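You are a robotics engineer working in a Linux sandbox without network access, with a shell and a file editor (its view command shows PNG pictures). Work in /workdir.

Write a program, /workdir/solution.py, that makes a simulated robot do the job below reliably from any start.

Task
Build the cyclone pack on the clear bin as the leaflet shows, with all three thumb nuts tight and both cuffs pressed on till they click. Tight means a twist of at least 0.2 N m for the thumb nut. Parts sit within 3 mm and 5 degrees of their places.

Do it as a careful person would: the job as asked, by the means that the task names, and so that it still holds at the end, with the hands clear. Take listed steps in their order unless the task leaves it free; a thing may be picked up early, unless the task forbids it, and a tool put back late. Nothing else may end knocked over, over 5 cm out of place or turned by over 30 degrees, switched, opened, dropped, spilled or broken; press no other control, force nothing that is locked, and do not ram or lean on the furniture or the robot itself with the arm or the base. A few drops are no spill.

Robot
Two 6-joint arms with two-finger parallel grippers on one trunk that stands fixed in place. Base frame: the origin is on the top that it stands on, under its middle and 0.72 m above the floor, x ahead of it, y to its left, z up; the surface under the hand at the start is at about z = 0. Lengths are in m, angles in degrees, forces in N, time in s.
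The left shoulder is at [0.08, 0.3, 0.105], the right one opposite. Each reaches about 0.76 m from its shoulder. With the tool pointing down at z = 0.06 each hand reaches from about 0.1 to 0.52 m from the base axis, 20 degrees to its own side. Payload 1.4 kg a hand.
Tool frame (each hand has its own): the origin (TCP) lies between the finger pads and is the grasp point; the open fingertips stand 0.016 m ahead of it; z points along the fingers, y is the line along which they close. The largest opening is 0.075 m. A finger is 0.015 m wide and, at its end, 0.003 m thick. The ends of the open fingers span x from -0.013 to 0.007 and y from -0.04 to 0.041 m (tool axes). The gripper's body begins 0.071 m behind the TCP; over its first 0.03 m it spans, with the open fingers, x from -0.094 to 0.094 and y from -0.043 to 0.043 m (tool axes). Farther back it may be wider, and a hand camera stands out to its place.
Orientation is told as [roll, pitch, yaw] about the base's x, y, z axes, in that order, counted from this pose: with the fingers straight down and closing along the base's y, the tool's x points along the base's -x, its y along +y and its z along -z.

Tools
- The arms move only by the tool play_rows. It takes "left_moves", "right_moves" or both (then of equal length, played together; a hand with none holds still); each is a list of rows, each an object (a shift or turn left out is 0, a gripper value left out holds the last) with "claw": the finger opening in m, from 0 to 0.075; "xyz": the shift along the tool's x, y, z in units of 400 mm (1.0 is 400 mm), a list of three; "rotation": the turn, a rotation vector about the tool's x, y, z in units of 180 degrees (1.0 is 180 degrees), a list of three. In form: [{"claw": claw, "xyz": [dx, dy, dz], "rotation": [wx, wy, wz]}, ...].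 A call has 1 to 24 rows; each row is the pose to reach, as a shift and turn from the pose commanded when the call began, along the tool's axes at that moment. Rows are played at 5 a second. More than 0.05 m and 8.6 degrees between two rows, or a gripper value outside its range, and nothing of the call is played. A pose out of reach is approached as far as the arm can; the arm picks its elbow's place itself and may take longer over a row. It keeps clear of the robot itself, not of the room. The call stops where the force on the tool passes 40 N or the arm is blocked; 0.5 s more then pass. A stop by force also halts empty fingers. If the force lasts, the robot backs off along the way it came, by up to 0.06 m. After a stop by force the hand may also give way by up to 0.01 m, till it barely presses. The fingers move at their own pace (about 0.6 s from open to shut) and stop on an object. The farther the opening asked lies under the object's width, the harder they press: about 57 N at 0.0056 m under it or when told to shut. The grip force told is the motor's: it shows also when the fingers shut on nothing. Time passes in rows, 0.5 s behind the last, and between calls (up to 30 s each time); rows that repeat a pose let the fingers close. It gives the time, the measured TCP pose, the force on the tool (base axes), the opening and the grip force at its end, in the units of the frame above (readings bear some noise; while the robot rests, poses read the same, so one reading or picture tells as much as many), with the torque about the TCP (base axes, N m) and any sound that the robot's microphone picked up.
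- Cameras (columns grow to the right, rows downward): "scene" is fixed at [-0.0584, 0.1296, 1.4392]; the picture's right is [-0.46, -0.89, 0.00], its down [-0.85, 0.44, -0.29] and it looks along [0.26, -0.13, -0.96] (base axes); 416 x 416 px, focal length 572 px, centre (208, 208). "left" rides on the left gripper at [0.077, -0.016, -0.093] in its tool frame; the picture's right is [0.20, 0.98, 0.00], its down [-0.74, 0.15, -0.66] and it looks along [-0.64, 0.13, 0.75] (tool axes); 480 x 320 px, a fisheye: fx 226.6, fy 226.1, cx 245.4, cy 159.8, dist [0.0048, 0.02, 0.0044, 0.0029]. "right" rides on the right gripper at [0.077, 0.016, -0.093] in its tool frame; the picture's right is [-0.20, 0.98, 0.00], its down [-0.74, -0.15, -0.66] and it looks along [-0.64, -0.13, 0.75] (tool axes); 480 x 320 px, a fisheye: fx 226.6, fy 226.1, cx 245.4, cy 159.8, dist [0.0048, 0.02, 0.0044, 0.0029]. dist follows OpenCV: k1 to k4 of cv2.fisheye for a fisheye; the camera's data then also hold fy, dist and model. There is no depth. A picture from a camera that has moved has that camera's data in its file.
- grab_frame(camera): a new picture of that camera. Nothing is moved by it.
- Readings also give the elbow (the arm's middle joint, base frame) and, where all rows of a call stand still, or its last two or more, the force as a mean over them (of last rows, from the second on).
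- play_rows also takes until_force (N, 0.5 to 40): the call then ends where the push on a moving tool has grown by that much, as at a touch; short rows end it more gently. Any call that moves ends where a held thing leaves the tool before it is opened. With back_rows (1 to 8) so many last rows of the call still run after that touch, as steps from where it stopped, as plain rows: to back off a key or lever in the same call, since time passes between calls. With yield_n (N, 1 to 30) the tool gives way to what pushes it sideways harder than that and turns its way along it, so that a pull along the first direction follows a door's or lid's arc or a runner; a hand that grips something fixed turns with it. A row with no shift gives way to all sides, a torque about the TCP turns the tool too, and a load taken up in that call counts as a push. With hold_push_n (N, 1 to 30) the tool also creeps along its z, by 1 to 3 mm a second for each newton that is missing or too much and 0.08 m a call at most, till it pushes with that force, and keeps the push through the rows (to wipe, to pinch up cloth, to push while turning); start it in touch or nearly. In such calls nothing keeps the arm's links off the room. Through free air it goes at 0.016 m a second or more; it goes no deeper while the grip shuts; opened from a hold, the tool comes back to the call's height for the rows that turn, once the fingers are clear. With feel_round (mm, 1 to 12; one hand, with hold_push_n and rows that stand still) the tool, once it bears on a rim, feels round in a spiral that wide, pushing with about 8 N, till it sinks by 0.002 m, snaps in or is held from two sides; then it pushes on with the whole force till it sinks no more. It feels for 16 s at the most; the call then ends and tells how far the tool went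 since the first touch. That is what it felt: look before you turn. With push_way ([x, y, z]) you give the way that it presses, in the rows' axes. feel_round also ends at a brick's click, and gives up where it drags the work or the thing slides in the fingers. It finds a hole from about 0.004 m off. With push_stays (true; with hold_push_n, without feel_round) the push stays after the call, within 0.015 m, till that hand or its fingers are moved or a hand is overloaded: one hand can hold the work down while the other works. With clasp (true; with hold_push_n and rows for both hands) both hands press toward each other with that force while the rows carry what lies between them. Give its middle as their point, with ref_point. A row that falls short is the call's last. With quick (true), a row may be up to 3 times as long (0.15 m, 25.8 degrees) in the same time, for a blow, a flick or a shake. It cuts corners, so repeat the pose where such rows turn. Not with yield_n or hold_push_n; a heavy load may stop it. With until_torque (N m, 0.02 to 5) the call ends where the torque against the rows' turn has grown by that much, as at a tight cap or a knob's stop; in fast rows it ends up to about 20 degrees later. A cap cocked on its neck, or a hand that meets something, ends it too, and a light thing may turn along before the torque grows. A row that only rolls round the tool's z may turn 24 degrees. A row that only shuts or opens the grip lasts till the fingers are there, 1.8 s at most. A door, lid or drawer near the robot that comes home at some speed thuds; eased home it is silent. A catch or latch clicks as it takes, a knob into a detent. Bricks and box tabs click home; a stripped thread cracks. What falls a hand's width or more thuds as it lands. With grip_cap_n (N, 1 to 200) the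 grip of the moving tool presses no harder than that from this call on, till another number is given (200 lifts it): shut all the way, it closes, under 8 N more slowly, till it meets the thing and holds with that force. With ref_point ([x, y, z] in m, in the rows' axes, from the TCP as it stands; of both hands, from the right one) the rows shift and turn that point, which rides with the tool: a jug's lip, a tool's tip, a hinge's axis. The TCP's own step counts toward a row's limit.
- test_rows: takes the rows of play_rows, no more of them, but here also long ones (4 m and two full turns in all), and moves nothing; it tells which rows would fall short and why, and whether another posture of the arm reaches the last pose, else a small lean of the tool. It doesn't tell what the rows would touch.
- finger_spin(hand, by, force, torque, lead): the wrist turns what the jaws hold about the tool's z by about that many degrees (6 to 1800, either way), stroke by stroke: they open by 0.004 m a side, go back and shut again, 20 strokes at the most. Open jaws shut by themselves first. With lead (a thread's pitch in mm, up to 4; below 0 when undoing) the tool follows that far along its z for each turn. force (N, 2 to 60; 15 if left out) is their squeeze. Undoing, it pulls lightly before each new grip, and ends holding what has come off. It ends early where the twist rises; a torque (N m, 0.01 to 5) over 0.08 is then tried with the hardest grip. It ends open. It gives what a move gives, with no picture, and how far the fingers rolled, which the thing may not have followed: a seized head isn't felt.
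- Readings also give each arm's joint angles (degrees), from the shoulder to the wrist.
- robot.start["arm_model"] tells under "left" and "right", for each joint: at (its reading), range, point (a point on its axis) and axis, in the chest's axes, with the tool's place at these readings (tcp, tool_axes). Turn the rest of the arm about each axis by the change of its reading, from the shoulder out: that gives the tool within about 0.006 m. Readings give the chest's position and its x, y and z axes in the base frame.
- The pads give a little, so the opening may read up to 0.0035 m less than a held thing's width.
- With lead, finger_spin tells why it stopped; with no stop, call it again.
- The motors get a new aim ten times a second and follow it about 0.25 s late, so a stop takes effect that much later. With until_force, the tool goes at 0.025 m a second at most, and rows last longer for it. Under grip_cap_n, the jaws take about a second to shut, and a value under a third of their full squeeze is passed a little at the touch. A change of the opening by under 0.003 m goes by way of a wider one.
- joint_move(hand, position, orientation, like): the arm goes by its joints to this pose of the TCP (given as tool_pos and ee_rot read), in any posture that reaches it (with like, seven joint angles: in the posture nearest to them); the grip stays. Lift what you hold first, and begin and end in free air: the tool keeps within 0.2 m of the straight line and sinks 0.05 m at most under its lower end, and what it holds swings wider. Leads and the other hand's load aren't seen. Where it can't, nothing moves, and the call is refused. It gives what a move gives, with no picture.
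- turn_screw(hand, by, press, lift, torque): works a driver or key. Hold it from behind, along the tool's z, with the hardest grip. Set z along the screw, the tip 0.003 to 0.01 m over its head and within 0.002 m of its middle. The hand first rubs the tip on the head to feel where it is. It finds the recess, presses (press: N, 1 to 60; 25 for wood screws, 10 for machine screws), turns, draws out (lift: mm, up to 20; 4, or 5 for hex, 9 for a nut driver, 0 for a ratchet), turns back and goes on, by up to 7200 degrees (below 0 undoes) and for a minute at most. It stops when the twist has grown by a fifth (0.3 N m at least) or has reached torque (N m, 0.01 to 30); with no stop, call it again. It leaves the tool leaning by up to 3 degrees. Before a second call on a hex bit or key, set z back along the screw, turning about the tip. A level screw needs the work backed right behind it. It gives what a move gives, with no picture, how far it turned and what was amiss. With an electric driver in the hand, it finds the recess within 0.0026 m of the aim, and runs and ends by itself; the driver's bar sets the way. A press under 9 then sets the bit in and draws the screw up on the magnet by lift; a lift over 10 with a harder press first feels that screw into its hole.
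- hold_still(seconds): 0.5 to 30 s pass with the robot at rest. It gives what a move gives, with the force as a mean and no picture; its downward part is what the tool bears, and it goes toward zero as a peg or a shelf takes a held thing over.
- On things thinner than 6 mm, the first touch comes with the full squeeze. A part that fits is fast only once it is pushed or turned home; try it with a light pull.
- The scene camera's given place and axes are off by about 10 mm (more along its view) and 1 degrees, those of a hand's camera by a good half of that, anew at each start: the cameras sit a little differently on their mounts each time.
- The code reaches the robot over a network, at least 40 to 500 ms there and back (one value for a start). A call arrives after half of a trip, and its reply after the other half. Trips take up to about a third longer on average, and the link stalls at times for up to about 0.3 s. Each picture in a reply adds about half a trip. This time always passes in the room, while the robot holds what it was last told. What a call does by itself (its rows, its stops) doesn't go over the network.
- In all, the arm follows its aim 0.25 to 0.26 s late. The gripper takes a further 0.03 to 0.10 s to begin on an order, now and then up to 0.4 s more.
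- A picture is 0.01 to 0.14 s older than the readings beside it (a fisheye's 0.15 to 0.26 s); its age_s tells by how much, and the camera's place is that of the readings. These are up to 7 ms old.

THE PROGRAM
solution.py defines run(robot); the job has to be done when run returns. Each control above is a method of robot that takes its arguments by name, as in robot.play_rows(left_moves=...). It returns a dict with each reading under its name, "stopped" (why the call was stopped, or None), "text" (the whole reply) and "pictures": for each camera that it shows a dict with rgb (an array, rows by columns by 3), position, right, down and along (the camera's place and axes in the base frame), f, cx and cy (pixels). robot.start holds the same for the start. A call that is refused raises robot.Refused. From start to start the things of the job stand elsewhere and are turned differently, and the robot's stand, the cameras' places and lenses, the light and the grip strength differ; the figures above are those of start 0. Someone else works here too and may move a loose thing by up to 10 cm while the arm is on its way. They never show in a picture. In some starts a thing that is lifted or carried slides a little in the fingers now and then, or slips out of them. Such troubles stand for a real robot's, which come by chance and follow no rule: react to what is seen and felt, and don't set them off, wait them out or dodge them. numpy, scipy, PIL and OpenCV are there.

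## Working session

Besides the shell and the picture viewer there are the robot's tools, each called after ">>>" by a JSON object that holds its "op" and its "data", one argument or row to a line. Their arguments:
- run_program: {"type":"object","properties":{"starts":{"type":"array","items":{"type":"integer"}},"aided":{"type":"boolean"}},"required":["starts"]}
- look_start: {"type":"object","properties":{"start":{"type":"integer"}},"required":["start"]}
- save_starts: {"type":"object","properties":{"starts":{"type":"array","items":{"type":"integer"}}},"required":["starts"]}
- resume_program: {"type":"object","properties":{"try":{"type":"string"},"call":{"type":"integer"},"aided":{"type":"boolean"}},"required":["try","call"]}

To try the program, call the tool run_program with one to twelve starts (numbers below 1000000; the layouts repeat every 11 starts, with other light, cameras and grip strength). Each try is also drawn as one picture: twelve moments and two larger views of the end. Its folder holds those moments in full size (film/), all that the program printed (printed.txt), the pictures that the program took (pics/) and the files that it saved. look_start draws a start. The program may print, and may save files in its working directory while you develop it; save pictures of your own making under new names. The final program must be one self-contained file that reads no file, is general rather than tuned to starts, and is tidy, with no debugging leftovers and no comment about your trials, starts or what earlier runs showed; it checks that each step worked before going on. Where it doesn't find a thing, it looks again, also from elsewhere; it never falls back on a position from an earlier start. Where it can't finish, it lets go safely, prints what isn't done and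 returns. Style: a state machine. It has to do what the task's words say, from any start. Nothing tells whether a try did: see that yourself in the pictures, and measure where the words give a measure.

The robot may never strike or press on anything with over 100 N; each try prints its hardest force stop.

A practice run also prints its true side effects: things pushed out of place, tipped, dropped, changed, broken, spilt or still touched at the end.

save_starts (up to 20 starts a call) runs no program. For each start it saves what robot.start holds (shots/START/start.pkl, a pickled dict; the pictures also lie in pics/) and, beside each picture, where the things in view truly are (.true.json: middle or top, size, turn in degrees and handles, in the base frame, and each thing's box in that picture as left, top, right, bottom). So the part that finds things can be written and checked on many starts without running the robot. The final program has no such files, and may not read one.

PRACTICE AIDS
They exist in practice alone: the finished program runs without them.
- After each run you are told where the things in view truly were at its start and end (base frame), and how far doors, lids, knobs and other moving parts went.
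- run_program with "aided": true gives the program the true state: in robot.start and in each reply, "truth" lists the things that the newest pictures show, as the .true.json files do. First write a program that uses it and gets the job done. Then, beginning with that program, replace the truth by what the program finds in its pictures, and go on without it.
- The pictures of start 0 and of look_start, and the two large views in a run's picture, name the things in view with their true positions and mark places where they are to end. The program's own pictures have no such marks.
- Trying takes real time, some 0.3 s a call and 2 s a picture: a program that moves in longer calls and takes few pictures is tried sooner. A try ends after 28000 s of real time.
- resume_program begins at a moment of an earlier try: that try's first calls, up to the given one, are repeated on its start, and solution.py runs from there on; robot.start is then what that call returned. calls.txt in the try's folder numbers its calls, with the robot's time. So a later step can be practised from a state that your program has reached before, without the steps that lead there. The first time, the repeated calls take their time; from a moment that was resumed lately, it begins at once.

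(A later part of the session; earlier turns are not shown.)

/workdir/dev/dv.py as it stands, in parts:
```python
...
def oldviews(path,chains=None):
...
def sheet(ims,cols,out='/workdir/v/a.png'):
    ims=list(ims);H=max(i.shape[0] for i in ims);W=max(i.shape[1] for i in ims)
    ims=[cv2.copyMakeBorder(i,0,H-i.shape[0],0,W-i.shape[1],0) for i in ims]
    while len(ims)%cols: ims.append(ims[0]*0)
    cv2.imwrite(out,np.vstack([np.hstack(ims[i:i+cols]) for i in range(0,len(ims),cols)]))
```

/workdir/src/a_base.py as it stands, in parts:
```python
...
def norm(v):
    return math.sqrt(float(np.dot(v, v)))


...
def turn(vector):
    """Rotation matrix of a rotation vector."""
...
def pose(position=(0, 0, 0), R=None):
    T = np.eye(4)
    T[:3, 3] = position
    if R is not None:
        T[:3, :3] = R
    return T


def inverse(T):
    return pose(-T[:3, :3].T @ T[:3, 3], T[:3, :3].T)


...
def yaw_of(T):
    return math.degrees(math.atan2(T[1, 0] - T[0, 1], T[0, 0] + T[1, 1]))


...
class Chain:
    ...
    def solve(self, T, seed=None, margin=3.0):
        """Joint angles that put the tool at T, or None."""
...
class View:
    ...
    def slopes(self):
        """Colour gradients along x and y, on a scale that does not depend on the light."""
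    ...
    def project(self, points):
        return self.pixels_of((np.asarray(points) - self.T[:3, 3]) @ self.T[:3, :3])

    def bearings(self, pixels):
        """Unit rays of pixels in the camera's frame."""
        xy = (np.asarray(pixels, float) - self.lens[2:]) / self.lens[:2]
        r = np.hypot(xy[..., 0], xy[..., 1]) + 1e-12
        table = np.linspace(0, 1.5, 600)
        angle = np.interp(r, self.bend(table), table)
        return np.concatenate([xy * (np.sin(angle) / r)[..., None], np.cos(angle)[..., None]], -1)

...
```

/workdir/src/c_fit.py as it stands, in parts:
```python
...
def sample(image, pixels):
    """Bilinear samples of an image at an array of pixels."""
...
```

View /workdir/v/a.png

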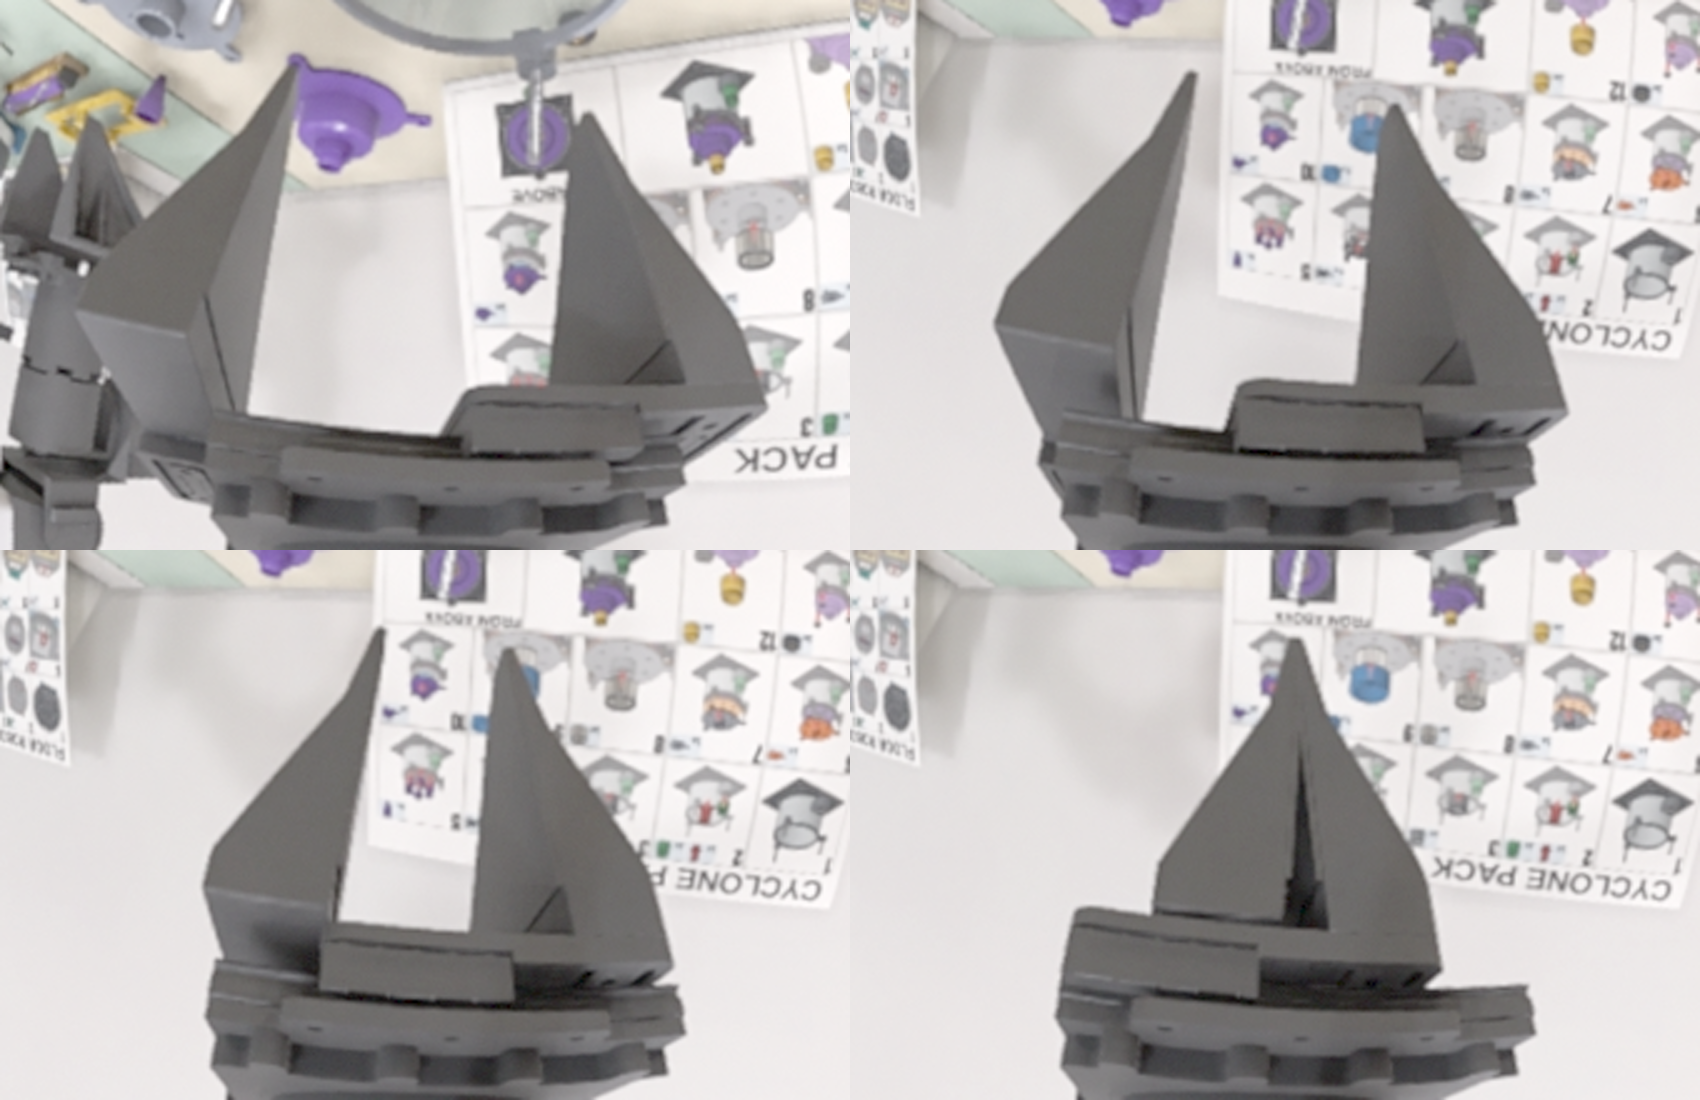

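```bash
cd /workdir; cat > dev/h2.py <<'E'
from dv import *
st,ch,V=oldviews('runs/005_start0/log.pkl')
L=[v for v in V if v.hand=='left'][-5:];L=[L[0],L[1],L[2],L[4]]
C=inverse(L[0].tool)@L[0].read;print(C.round(4))
P={'tip':(-1,[(296,60),(341,72),(381,79),(444,89)]),'knee':(-1,[(250,122),(303,138),(347,146),(420,158)]),'out1':(-1,[(90,272),(158,288),(214,298),(311,312)]),'out2':(-1,[(77,310),(145,323),(204,334)]),'inbase':(-1,[(186,336),(264,345),(330,350)]),'notch':(-1,[(206,292),(277,305)]),
'tipR':(1,[(587,113),(544,105),(507,100),(450,89)]),'tipback':(1,[(572,124),(533,117),(497,110)]),'out1R':(1,[(733,318),(685,313),(643,310),(565,308)]),'out2R':(1,[(766,406),(717,411),(673,416),(591,420)]),'inbaseR':(1,[(686,385),(628,384),(575,383),(480,380)]),'backR':(1,[(552,385),(506,384),(471,381)]),'backL':(-1,[(249,412),(294,420),(338,373+0)][:2]),'rack':(1,[(468,388),(395,381),(330,373),(228,358)])}
for n,(s,px) in P.items():
    A=np.zeros((3,3));b=np.zeros(3);R=[]
    for v,(x,y) in zip(L,px):
        d=C[:3,:3]@v.bearings([70+(x+.5)/2.5-.5,100+(y+.5)/2.5-.5]);o=C[:3,3]-[0,s*v.opening/2,0];M=np.eye(3)-np.outer(d,d);A+=M;b+=M@o;R.append((M,o))
    X=np.linalg.solve(A,b);print(n,(X*1e3).round(1),[round(norm(M@(X-o))*1e3,2) for M,o in R])
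print(st['pictures']['left']['position'],st['pictures']['left']['right'])
E
python3 dev/h2.py; python3 dev/c9.py
```

```text
[[ 0.2024 -0.7393 -0.6423  0.077 ]
 [ 0.9793  0.152   0.1337 -0.0163]
 [-0.0012 -0.656   0.7547 -0.0938]
 [ 0.      0.      0.      1.    ]]
tip [-1.3  0.9 22.1] [1.1, 0.45, 0.6, 0.46]
knee [-2.6 -4.1 -2.8] [1.44, 0.25, 0.73, 0.71]
out1 [ -0.1 -20.9 -46.9] [0.08, 0.25, 0.41, 0.34]
out2 [ -3.7 -22.1 -52. ] [0.36, 0.09, 0.27]
inbase [ -1.2  -2.  -53.1] [0.8, 0.03, 0.78]
notch [ -4.8  -1.8 -43.2] [0.05, 0.05]
tipR [-2.6  3.1 24. ] [0.14, 0.14, 0.28, 0.01]
tipback [-11.7   3.6  30.9] [0.17, 0.32, 0.22]
out1R [  0.1  22.3 -40.1] [0.47, 0.22, 0.59, 0.3]
out2R [ -2.3  25.1 -59.9] [0.64, 0.28, 0.48, 0.66]
inbaseR [ -0.2   6.3 -55.1] [0.34, 0.19, 0.46, 0.31]
backR [-53.9   3.9 -28.9] [0.22, 0.4, 0.21]
backL [-72.4   0.  -37.6] [0.12, 0.12]
rack [ -3.2 -32.  -55.3] [0.46, 0.38, 0.44, 0.38]
[0.3201 0.2807 0.2124] [-0.2022  0.9793 -0.0019]
left off mount sag play rms [2.11 2.43 1.53 0.32 0.23 0.18] 
   off [ 0.46 -1.9   1.93 -1.81  0.62  5.46] mount [ -4.5   0.6 -17.1] [-0.67  1.24 -0.46] sag [ 0.09  0.02 -0.    0.26] play [0.07 0.11 0.19 0.06 0.04 0.04]
left +base rms [0.44 0.43 0.56 0.08 0.08 0.1 ] 
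   off [ 0.    0.58  0.06 -1.48 -0.01  6.21] mount [ -2.  -1. -14.] [-0.47  0.49  0.1 ] sag [ 0.04 -0.03  0.33  0.41] play [ 0.1   0.01 -0.03 -0.02  0.07  0.02]
   base [-5.8  5.3  0.4] [-0.06 -1.12 -0.  ]
left +links rms [1.51 2.43 1.02 0.26 0.13 0.16] 
   off [-0.16 -0.67 -2.16 -0.74  0.63  5.18] mount [ -4.3   2.7 -17.4] [-0.5   0.88 -0.42] sag [ 0.05  0.39 -0.   -0.15] play [ 0.08  0.01  0.01 -0.    0.03  0.02]
   links [-6.9 -0.6 -2.2  0.2 -0.7  0.1 -0.5 -0.7  0.1  0.3 -0.7 -6.5  0.4 -1.3  1.5]
left +base links rms [0.33 0.35 0.36 0.07 0.07 0.1 ] 
   off [ 0.01  0.09 -0.81 -1.26 -0.01  6.25] mount [ -1.9  -2.  -13.1] [-0.5   0.47  0.13] sag [0.06 0.18 0.15 0.46] play [0.11 0.02 0.03 0.02 0.05 0.03]
   base [-6.6  6.2 -0.3] [-0.04 -1.08 -0.  ]
   links [-0.8 -0.1 -0.   0.4 -0.1  0.6  1.8 -0.1  0.   0.6 -0.1 -0.5  0.6  0.2  0.7]
left +base links axes rms [0.31 0.34 0.34 0.07 0.07 0.08] 
   off [ 0.02 -0.14 -0.71 -1.25  0.22  6.23] mount [ -2.   -2.  -13.2] [-0.48  0.37  0.07] sag [0.07 0.16 0.17 0.4 ] play [0.11 0.02 0.02 0.02 0.06 0.03]
   base [-6.8  6.4 -0.1] [-0.14 -0.86 -0.  ]
   links [-0.7 -0.2 -0.   0.3 -0.2  0.6  1.8 -0.2  0.   0.6 -0.2 -0.6  0.6  0.2  0.7]
   axes [ 0.13 -0.21  0.   -0.22  0.    0.03 -0.07  0.   -0.03  0.11 -0.   -0.04  0.    0.07  0.01 -0.1  -0.02  0.  ]
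left +axes rms [1.53 1.54 0.84 0.13 0.13 0.13] 
   off [-0.18 -1.79  3.24  0.2   0.23  5.83] mount [ -3.3  -2.  -11.7] [-2.01 -0.03 -0.81] sag [ 0.1  -0.49  0.62  0.88] play [ 0.05  0.05  0.05  0.05  0.11 -0.03]
   axes [-0.38 -1.43 -0.    0.11 -0.   -0.04  0.12 -0.    0.16  0.02 -0.    0.2  -0.01 -1.66  0.06 -0.64 -1.64  0.02]
right off mount sag play rms [1.95 2.29 1.08 0.19 0.17 0.1 ] 
   off [-1.38  0.82 -1.39  2.33 -1.78  0.09] mount [-4.6  3.7  1.5] [-0.12  0.17  0.24] sag [-0.02  0.09  0.49  0.92] play [ 0.04 -0.02 -0.03 -0.08  0.02 -0.02]
right +base rms [0.31 0.32 0.37 0.05 0.08 0.07] 
   off [-0.53 -0.33  0.13  2.22 -2.13  0.89] mount [-3.5  4.9  0.1] [-0.12 -0.13  0.01] sag [ 0.06 -0.03  0.46  0.76] play [ 0.1   0.   -0.05 -0.03  0.06  0.01]
   base [ 8.7 -3.4 -2.5] [-0.05 -0.46 -0.02]
right +links rms [1.48 1.69 0.43 0.1  0.13 0.09] 
   off [-0.67 -0.15 -4.16  3.55 -1.84  0.7 ] mount [-4.6  4.5  1.1] [-0.18 -0.08  0.05] sag [-0.01  0.65 -0.06  0.91] play [ 0.06  0.03  0.04 -0.08  0.    0.  ]
   links [  0.2  -1.2 -10.7   2.8  -1.2   4.8   0.6  -1.2   0.9   1.2  -1.2  -2.    1.2   0.2  -0.2]
right +base links rms [0.23 0.29 0.18 0.05 0.06 0.07] 
   off [-0.56 -0.65 -0.54  2.3  -2.11  0.84] mount [-3.5  4.7  0.3] [-0.14 -0.13  0.03] sag [0.07 0.16 0.34 0.79] play [ 0.1   0.02 -0.01 -0.    0.06  0.02]
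   base [ 8.3 -3.8 -2.6] [-0.05 -0.41 -0.02]
   links [-0.9  0.1 -0.1  0.2  0.1  0.4  1.1  0.1  0.4  0.6  0.1 -1.2  0.6  0.2  0.2]
right +base links axes rms [0.23 0.26 0.18 0.05 0.06 0.05] 
   off [-0.55 -0.73 -0.57  2.29 -2.01  0.85] mount [-3.5  4.7  0.3] [-0.12 -0.1   0.05] sag [0.07 0.16 0.33 0.71] play [ 0.11  0.02 -0.01 -0.    0.07  0.01]
   base [ 8.2 -4.  -2.6] [ 0.03 -0.36 -0.02]
   links [-0.9  0.2 -0.1  0.2  0.2  0.4  1.2  0.2  0.4  0.5  0.2 -1.2  0.6  0.1  0.2]
   axes [-0.13 -0.07 -0.    0.09  0.   -0.06  0.11  0.    0.03 -0.07 -0.   -0.04  0.    0.05  0.04  0.05  0.   -0.  ]
right +axes rms [1.82 2.02 0.89 0.12 0.15 0.11] 
   off [-1.38  0.56 -2.04  1.54 -1.91 -0.01] mount [-4.8  3.5 -0.1] [ 0.65 -0.24 -0.16] sag [-0.02  0.27  0.33  0.84] play [ 0.08  0.    0.   -0.09  0.02 -0.02]
   axes [ 0.08  0.04  0.    0.42  0.    0.48  0.22  0.    0.68 -0.07 -0.    0.9   0.01  0.9   0.48 -0.18  0.83  0.01]
```

```bash
cd /workdir; cat > dev/h3.py <<'E'
from dv import *
from scipy.optimize import least_squares
st,ch,V=oldviews('runs/005_start0/log.pkl')
MO={'left':np.r_[np.array([-1.9,-2,-13.1])*MM,np.radians([-.5,.47,.13])],'right':np.r_[np.array([-3.5,4.7,.3])*MM,np.radians([-.14,-.13,.03])]}
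W={}
for h in HANDS:
    L=[v for v in V if v.hand==h];C=np.mean([inverse(v.tool)@v.read for v in L],0);C[:3,:3]=Rotation.from_matrix(C[:3,:3]).as_matrix();print(C.round(5))
    W[h]=L[-9:]
    for v in W[h]: v.C=C
# outer edge stations (x,y,z), back edge
Z=np.array([14,8,2,-4,-10,-20,-30,-40,-48.])
p0=np.r_[[5]*9,[2.5,3,3.5,4.5,6,11,16,21,23], -6,14,-60,-45,0.0, 5,15.5]
def lines(p):
    O=np.c_[p[:9],p[9:18],Z];out=[(O[k],O[k+1]) for k in range(8)]
    out.append((np.array([p[18],p[22],p[19]]),np.array([p[20],p[22],p[21]])))
    return out
def pts(p,v):
    P=[];Q=[];K=[]
    for s in(-1,1):
        for k,(a,b) in enumerate(lines(p)):
            if k==8 and v.opening/2+s*-v.C[1,3]<0.012: continue
            if k==8 and v.opening<0.02: continue
            for t in (np.linspace(.15,.85,4) if k<8 else np.linspace(0.08,0.8,14)):
                for A,u in ((P,t),(Q,t+.01)): A.append((a+(b-a)*u)*[1,s,1]*MM+[0,s*v.opening/2,0])
                K.append(k)
    return np.array(P),np.array(Q),np.array(K)
def setT(v,m): v.T=v.C@pose(m[:3],turn(m[3:]))
p=p0.copy();m=dict(MO)
for it in range(7):
    D=[]
    for h in HANDS:
        for v in W[h]:
            setT(v,m[h]);P,Q,K=pts(p,v);u=v.project(P);t=v.project(Q)-u;t/=np.linalg.norm(t,axis=1)[:,None];n=np.c_[-t[:,1],t[:,0]]
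            off=np.arange(-1,1.001,1/40)*(6 if it<2 else 3);sl=sample(v.slopes(),u[:,None]+off[:,None]*n[:,None]).reshape(len(u),len(off),2,3).mean(3)
            g=abs(np.einsum('nka,na->nk',sl,n));w=np.clip(g-0.7*g.max(1,keepdims=True),0,None);f=(w*off).sum(1)/w.sum(1)
            D.append((v,u+f[:,None]*n,n,g.max(1)>12))
    def res(x):
        r=[]
        for v,u,n,ok in D:
            setT(v,x[25:31] if v.hand=='left' else x[31:37]);r.append((((v.project(pts(x[:25],v)[0])-u)*n).sum(1))*ok/0.3)
        r+=[(x[25:31]-MO['left'])/np.r_[[0.0002]*3,[0.001]*3],(x[31:37]-MO['right'])/np.r_[[0.0002]*3,[0.001]*3],np.diff(x[:9],2)/0.5,(x[:25]-p0)/10,[(x[19]-14)/0.01,(x[21]+45)/0.01]]
        return np.concatenate(r)
    o=least_squares(res,np.r_[p,m['left'],m['right']],loss='cauchy',x_scale=np.r_[[1]*25,[1e-3]*12],max_nfev=15);p=o.x[:25];m={'left':o.x[25:31],'right':o.x[31:37]}
    print(it,np.median(abs(o.fun[o.fun!=0]))*0.3)
print(np.c_[p[:9],p[9:18],Z].round(2),p[18:].round(2));print({h:((m[h][:3]*1e3).round(1),np.degrees(m[h][3:]).round(2)) for h in m})
ims=[]
for v in (W['left'][4],W['left'][6],W['left'][8],W['right'][2]):
    setT(v,m[v.hand]);im=v.rgb[100:320,70:410,::-1];im=(255*(im/255.)**0.5).astype(np.uint8);im=cv2.resize(im,None,fx=2.3,fy=2.3,interpolation=cv2.INTER_CUBIC);ims.append(im)
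    for u in list(v.project(pts(p,v)[0])): cv2.circle(im,tuple(((u-[70,100]+.5)*2.3-.5).round().astype(int)),1,(0,0,255),-1)
    for s in (-1,1):
        for u in v.project([[.005,s*v.opening/2,.016],[0,s*v.opening/2,0]]): cv2.circle(im,tuple(((u-[70,100]+.5)*2.3-.5).round().astype(int)),2,(0,255,0),-1)
sheet(ims,2)
E
python3 dev/h3.py
```

```text
[[ 0.20251 -0.7388  -0.64277  0.07733]
 [ 0.97928  0.15245  0.13331 -0.0162 ]
 [-0.0005  -0.65645  0.75437 -0.09348]
 [ 0.       0.       0.       1.     ]]
[[-0.20263 -0.73849 -0.64309  0.0777 ]
 [ 0.97926 -0.15295 -0.1329   0.01579]
 [-0.00022 -0.65668  0.75417 -0.09276]
 [ 0.       0.       0.       1.     ]]
0 0.17421910438060614
1 0.11496216684464257
2 0.10502731516289915
3 0.10544079294385895
4 0.10776497397209843
5 0.10791139503477272
6 0.10817011408402502
[[  4.37   3.51  14.  ]
 [  4.44   4.51   8.  ]
 [  4.43   5.55   2.  ]
 [  4.54   6.54  -4.  ]
 [  4.76   7.59 -10.  ]
 [  4.93  11.68 -20.  ]
 [  4.92  15.85 -30.  ]
 [  5.06  19.95 -40.  ]
 [  4.47  23.65 -48.  ]] [-16.02  14.   -56.26 -45.     0.94   5.    15.5 ]
{'left': (array([-0.8, -1.9, -9.7]), array([-0.52,  0.01,  0.48])), 'right': (array([-3.6,  4.6,  3.7]), array([-0.1 ,  0.18,  0.1 ]))}
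```

View /workdir/v/a.png

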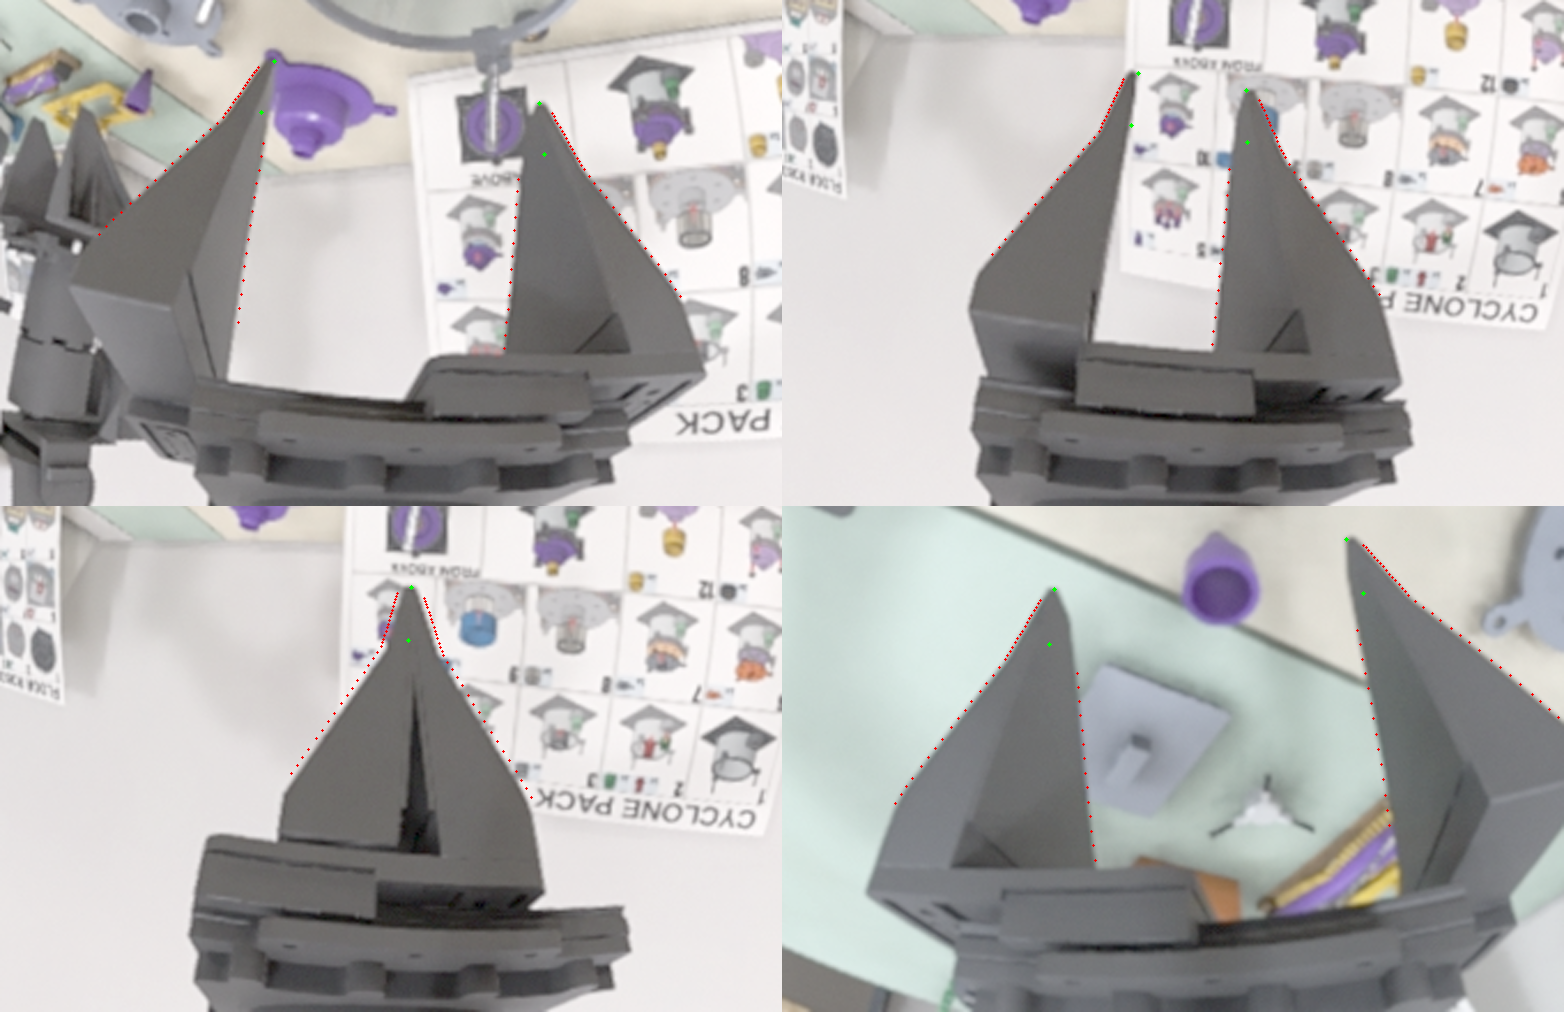

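```bash
cd /workdir; python3 - <<'E'
s=open('dev/h3.py').read()
s=s.replace("W[h]=L[-9:]","W[h]=L[-9:-1]")
a=s.index("Z=np.array");b=s.index("def setT")
s=s[:a]+'''p0=np.array([6.6,3.5,12, 6.8,7.4,-12, 7,21,-45, -11,0.9,8, -50,0.9,-40.])
def lines(p):
    A,B,C,D,E=p.reshape(5,3);return [(A,B),(B,C),(D,E)]
def pts(p,v):
    P=[];Q=[];K=[]
    for s in(-1,1):
        for k,(a,b) in enumerate(lines(p)):
            if k==2 and (v.opening/2+s*-v.C[1,3]<0.012 or v.opening<0.02): continue
            for t in np.linspace(.05,.92,12):
                for A,u in ((P,t),(Q,t+.01)): A.append((a+(b-a)*u)*[1,s,1]*MM+[0,s*v.opening/2,0])
                K.append(k)
    return np.array(P),np.array(Q),np.array(K)
'''+s[b:]
s=s.replace("x[25:31]","x[15:21]").replace("x[31:37]","x[21:27]").replace("x[:25]","x[:15]").replace("[1]*25","[1]*15")
s=s.replace("np.diff(x[:9],2)/0.5,","").replace("[(x[19]-14)/0.01,(x[21]+45)/0.01]","(x[:15]-p0)[[2,8,11,14]]/0.01").replace("loss='cauchy'","loss='soft_l1'").replace("[0.0002]*3,[0.001]*3","[0.0001]*3,[0.002]*3")
s=s.replace("print(np.c_[p[:9],p[9:18],Z].round(2),p[18:].round(2))","print(p.reshape(5,3).round(2))").replace("W['left'][8]","W['left'][7]")
open('dev/h3.py','w').write(s)
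E
python3 dev/h3.py
```

```text
[[ 0.20251 -0.7388  -0.64277  0.07733]
 [ 0.97928  0.15245  0.13331 -0.0162 ]
 [-0.0005  -0.65645  0.75437 -0.09348]
 [ 0.       0.       0.       1.     ]]
[[-0.20263 -0.73849 -0.64309  0.0777 ]
 [ 0.97926 -0.15295 -0.1329   0.01579]
 [-0.00022 -0.65668  0.75417 -0.09276]
 [ 0.       0.       0.       1.     ]]
0 0.08750702932972156
1 0.08462442526808811
2 0.07693931855431639
3 0.0776542889127015
4 0.07725299997557838
5 0.07755154643135466
6 0.07734287052665423
[[  6.67   3.41  12.  ]
 [  6.93   7.44 -11.81]
 [  6.9   21.37 -45.  ]
 [-11.01  -0.37   8.  ]
 [-54.67   2.53 -40.  ]]
{'left': (array([ -0.8,  -2. , -13. ]), array([-0.56,  0.2 ,  0.52])), 'right': (array([-3.6,  4.7,  0.3]), array([-0.06, -0.03,  0.08]))}
```

```bash
cd /workdir; cat > dev/h4.py <<'E'
from dv import *
st,V,O,P=pickle.load(open('dev/v3.pkl','rb'))
for k in P: print(k,P[k])
for n,T in O: print(n,(T[:3,3]*1e3).round(1),round(yaw_of(T),1))
import json
for s in range(11):
    f=glob.glob(f'shots/{s}/pics/*.true.json')
    T={}
    for g in f:
        d=json.load(open(g));d=d if isinstance(d,list) else d.get('things',d)
        for t in d: T[(t['name'],tuple(t['centre']))]=t
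    print(s,len(T),[(t['name'][-9:],int(t['centre'][0]*1e3),int(t['centre'][1]*1e3)) for t in T.values() if 'cone' not in t['name'][-5:]],[(int(t['centre'][0]*1e3),int(t['centre'][1]*1e3)) for t in T.values() if 'cone' in t['name'][-5:]])
E
python3 dev/h4.py
```

```text
tube {'rl': 15.73, 'zf0': 22.72, 'zf1': 25.88, 'rf': 23.89, 'ru': 15.9, 'ri': 13.05, 'h': 78}
shroud {'r': 28.22, 'h': 52, 'ri': 16.64, 'zi': 49.3}
cone {'rt': 4.21, 'r1': 11.03, 'z1': 30.0, 'r': 12.42, 'h': 44, 'ri': 9.89}
sleeve {'r': 28.86, 'ri': 23.13, 'h': 31.05}
filter {'r': 22.21, 'ri': 17.09, 'h': 31.9}
green {'r': 16.27, 'rt': 14.42, 'ri': 10.96, 'h': 36.18}
yellow {'r': 15.97, 'rt': 10.69, 'ri': 10.34, 'h': 28.46}
nut {'r': 12.45, 'h': 14.45, 'rb': 5.12, 'hb': 16.11}
carrier {'er': 70.34, 'a1': 120, 'a2': 240, 'R': 56.28, 't': 5.11, 'hr': 38.11, 'ha': 30, 'hh': 10.58, 'eo': 8.4, 'eh': 3.19, 'e1': 19.04, 'rp': 7.55, 'h': 43}
gasket {'er': 70.18, 'a1': 120, 'a2': 240, 'R': 56.36, 't': 4.3, 'hr': 38.18, 'ha': 30, 'hh': 6.37, 'eo': 8.33, 'eh': 3.23, 'rp': 12.19, 'ri': 8.5, 'h': 15.45}
plate {'er': 70.07, 'a1': 120, 'a2': 240, 'R': 56.1, 'z0': 16.0, 'z1': 15.72, 'hr': 38.02, 'ha': 30, 'hh': 3.34, 'eo': 8.19, 'eh': 3.41, 'rp': 16.24, 'ri': 13.04, 'h': 36}
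lid {'er': 69.73, 'a1': 120, 'a2': 240, 'R': 56.2, 't': 4.38, 'eo': 8.49, 'eh': 2.9, 'rd': 33.35, 'zd': 33.67, 'rd2': 29.13, 'zd2': 38.66, 'rn': 16.4, 'zn': 49.84, 'rp': 10.41, 'ri': 8.53, 'h': 60}
bin {'er': 70.28, 'a1': 120, 'a2': 240, 'a': 75.38, 'zb': 4.98, 'ri': 52.94, 'ro': 57.04, 'zr0': 98.63, 'zr1': 104.08, 'zf': 11.49, 'rp': 11.41, 'zp': 26.52, 'rg': 61.16, 'zg': 22.16, 'rf': 56.15, 'xi': 81.28, 'zi0': 32.9, 'rb': 16.33, 'zi1': 62.12, 'rs': 11.41, 'zs': 70.73, 'zl': 92.47, 'rl': 8.39, 'rt': 3, 'zt': 144.33}
tube [242.8  90.2   0. ] 0.0
shroud [146.7 116.4  -0. ] 0.0
carrier [255.  253.8   0. ] 155.7
cone [ 373.3 -117.7    0. ] 0.0
cone [ 136.9 -221.7   -0. ] 0.0
cone [ 243.5 -339.6   -0. ] 0.0
cone [ 189.3 -209.4    0. ] 0.0
cone [ 236.7 -284.9    0. ] 0.0
cone [ 486.9 -353.6    0. ] 0.0
gasket [465.6 256.    0. ] -0.1
plate [ 405.  -244.9    0. ] 111.5
filter [150.2 -78.3   0. ] 0.0
sleeve [130.6  12.9   0. ] 0.0
lid [ 581.9 -216.3   -0. ] 175.9
nut [334.2  92.3   0. ] 0.0
nut [530.   -2.9  -0. ] 0.0
green [248.9  -1.9  -0. ] 1.5
yellow [ 186.6 -298.9   -0. ] 1.5
bin [370.2   0.2   0. ] -0.1
0 16 [('dust tube', 243, 90), ('sh shroud', 147, 116), ('e carrier', 256, 241), ('ge gasket', 476, 255), ('tex plate', 416, -245), ('ed filter', 150, -78), ('am sleeve', 131, 13), ('ilter lid', 571, -216), ('thumb nut', 334, 92), ('thumb nut', 530, -3)] [(373, -118), (137, -222), (243, -340), (189, -209), (237, -285), (487, -354)]
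1 16 [('dust tube', 259, -48), ('sh shroud', 196, 100), ('e carrier', 318, 277), ('ge gasket', 474, 263), ('tex plate', 379, -266), ('ed filter', 504, 52), ('am sleeve', 158, -5), ('ilter lid', 674, -255), ('thumb nut', 268, 113), ('thumb nut', 382, 146)] [(330, 147), (249, 28), (442, -149), (508, -246), (245, -319), (519, -199)]
2 16 [('dust tube', 220, -69), ('sh shroud', 475, 122), ('e carrier', 219, 235), ('ge gasket', 431, 342), ('tex plate', 426, -277), ('ed filter', 235, -244), ('am sleeve', 500, -46), ('ilter lid', 590, -239), ('thumb nut', 351, -101), ('thumb nut', 502, 52)] [(132, -254), (237, 35), (161, 70), (315, -253), (144, -95), (261, -308)]
3 16 [('dust tube', 162, 144), ('sh shroud', 128, -87), ('e carrier', 289, 282), ('ge gasket', 474, 253), ('tex plate', 435, -264), ('ed filter', 308, -273), ('am sleeve', 401, -139), ('ilter lid', 623, -277), ('thumb nut', 278, 115), ('thumb nut', 514, -32)] [(192, -218), (499, 126), (350, 147), (359, 87), (248, 46), (450, 123)]
4 16 [('dust tube', 210, 24), ('sh shroud', 370, 128), ('e carrier', 278, 324), ('ge gasket', 465, 263), ('tex plate', 398, -246), ('ed filter', 265, 210), ('am sleeve', 400, -128), ('ilter lid', 631, -265), ('thumb nut', 495, 55), ('thumb nut', 526, -108)] [(111, 154), (69, -87), (170, -278), (246, 100), (143, -70), (41, -159)]
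5 16 [('dust tube', 212, 108), ('sh shroud', 333, 150), ('e carrier', 260, 296), ('ge gasket', 462, 213), ('tex plate', 382, -235), ('ed filter', 396, -119), ('am sleeve', 212, -55), ('ilter lid', 598, -256), ('thumb nut', 517, -54), ('thumb nut', 330, -120)] [(276, 41), (81, -55), (114, -104), (489, 13), (342, -341), (487, -107)]
6 16 [('dust tube', 272, 125), ('sh shroud', 441, 103), ('e carrier', 213, 271), ('ge gasket', 463, 246), ('tex plate', 398, -235), ('ed filter', 480, -110), ('am sleeve', 506, -25), ('ilter lid', 587, -247), ('thumb nut', 126, 82), ('thumb nut', 523, 70)] [(185, 76), (238, 67), (220, -52), (227, 11), (218, -305), (107, -152)]
7 16 [('dust tube', 332, 130), ('sh shroud', 471, -123), ('e carrier', 260, 253), ('ge gasket', 459, 294), ('tex plate', 416, -262), ('ed filter', 191, -263), ('am sleeve', 104, -46), ('ilter lid', 601, -271), ('thumb nut', 393, -136), ('thumb nut', 493, 3)] [(139, 28), (172, 137), (183, -25), (497, -48), (271, 120), (204, -180)]
8 16 [('dust tube', 296, 146), ('sh shroud', 364, -121), ('e carrier', 270, 267), ('ge gasket', 460, 263), ('tex plate', 398, -272), ('ed filter', 115, 50), ('am sleeve', 443, -147), ('ilter lid', 580, -255), ('thumb nut', 398, 109), ('thumb nut', 225, 84)] [(279, -316), (516, 95), (447, 135), (236, -8), (193, -114), (514, -36)]
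9 16 [('dust tube', 113, 75), ('sh shroud', 276, 152), ('e carrier', 207, 280), ('ge gasket', 420, 280), ('tex plate', 416, -245), ('ed filter', 353, -125), ('am sleeve', 457, -123), ('ilter lid', 637, -262), ('thumb nut', 248, 37), ('thumb nut', 486, 29)] [(203, 146), (228, -71), (520, -209), (518, -261), (188, 27), (181, -149)]
10 16 [('dust tube', 474, 218), ('sh shroud', 287, 142), ('e carrier', 318, 267), ('ge gasket', 479, 335), ('tex plate', 417, -236), ('ed filter', 182, -81), ('am sleeve', 178, 44), ('ilter lid', 607, -243), ('thumb nut', 106, 51), ('thumb nut', 484, 53), ('thumb nut', 209, 150), ('tlet cuff', 227, -316)] [(528, -50), (461, -120), (481, -344), (395, 141)]
```

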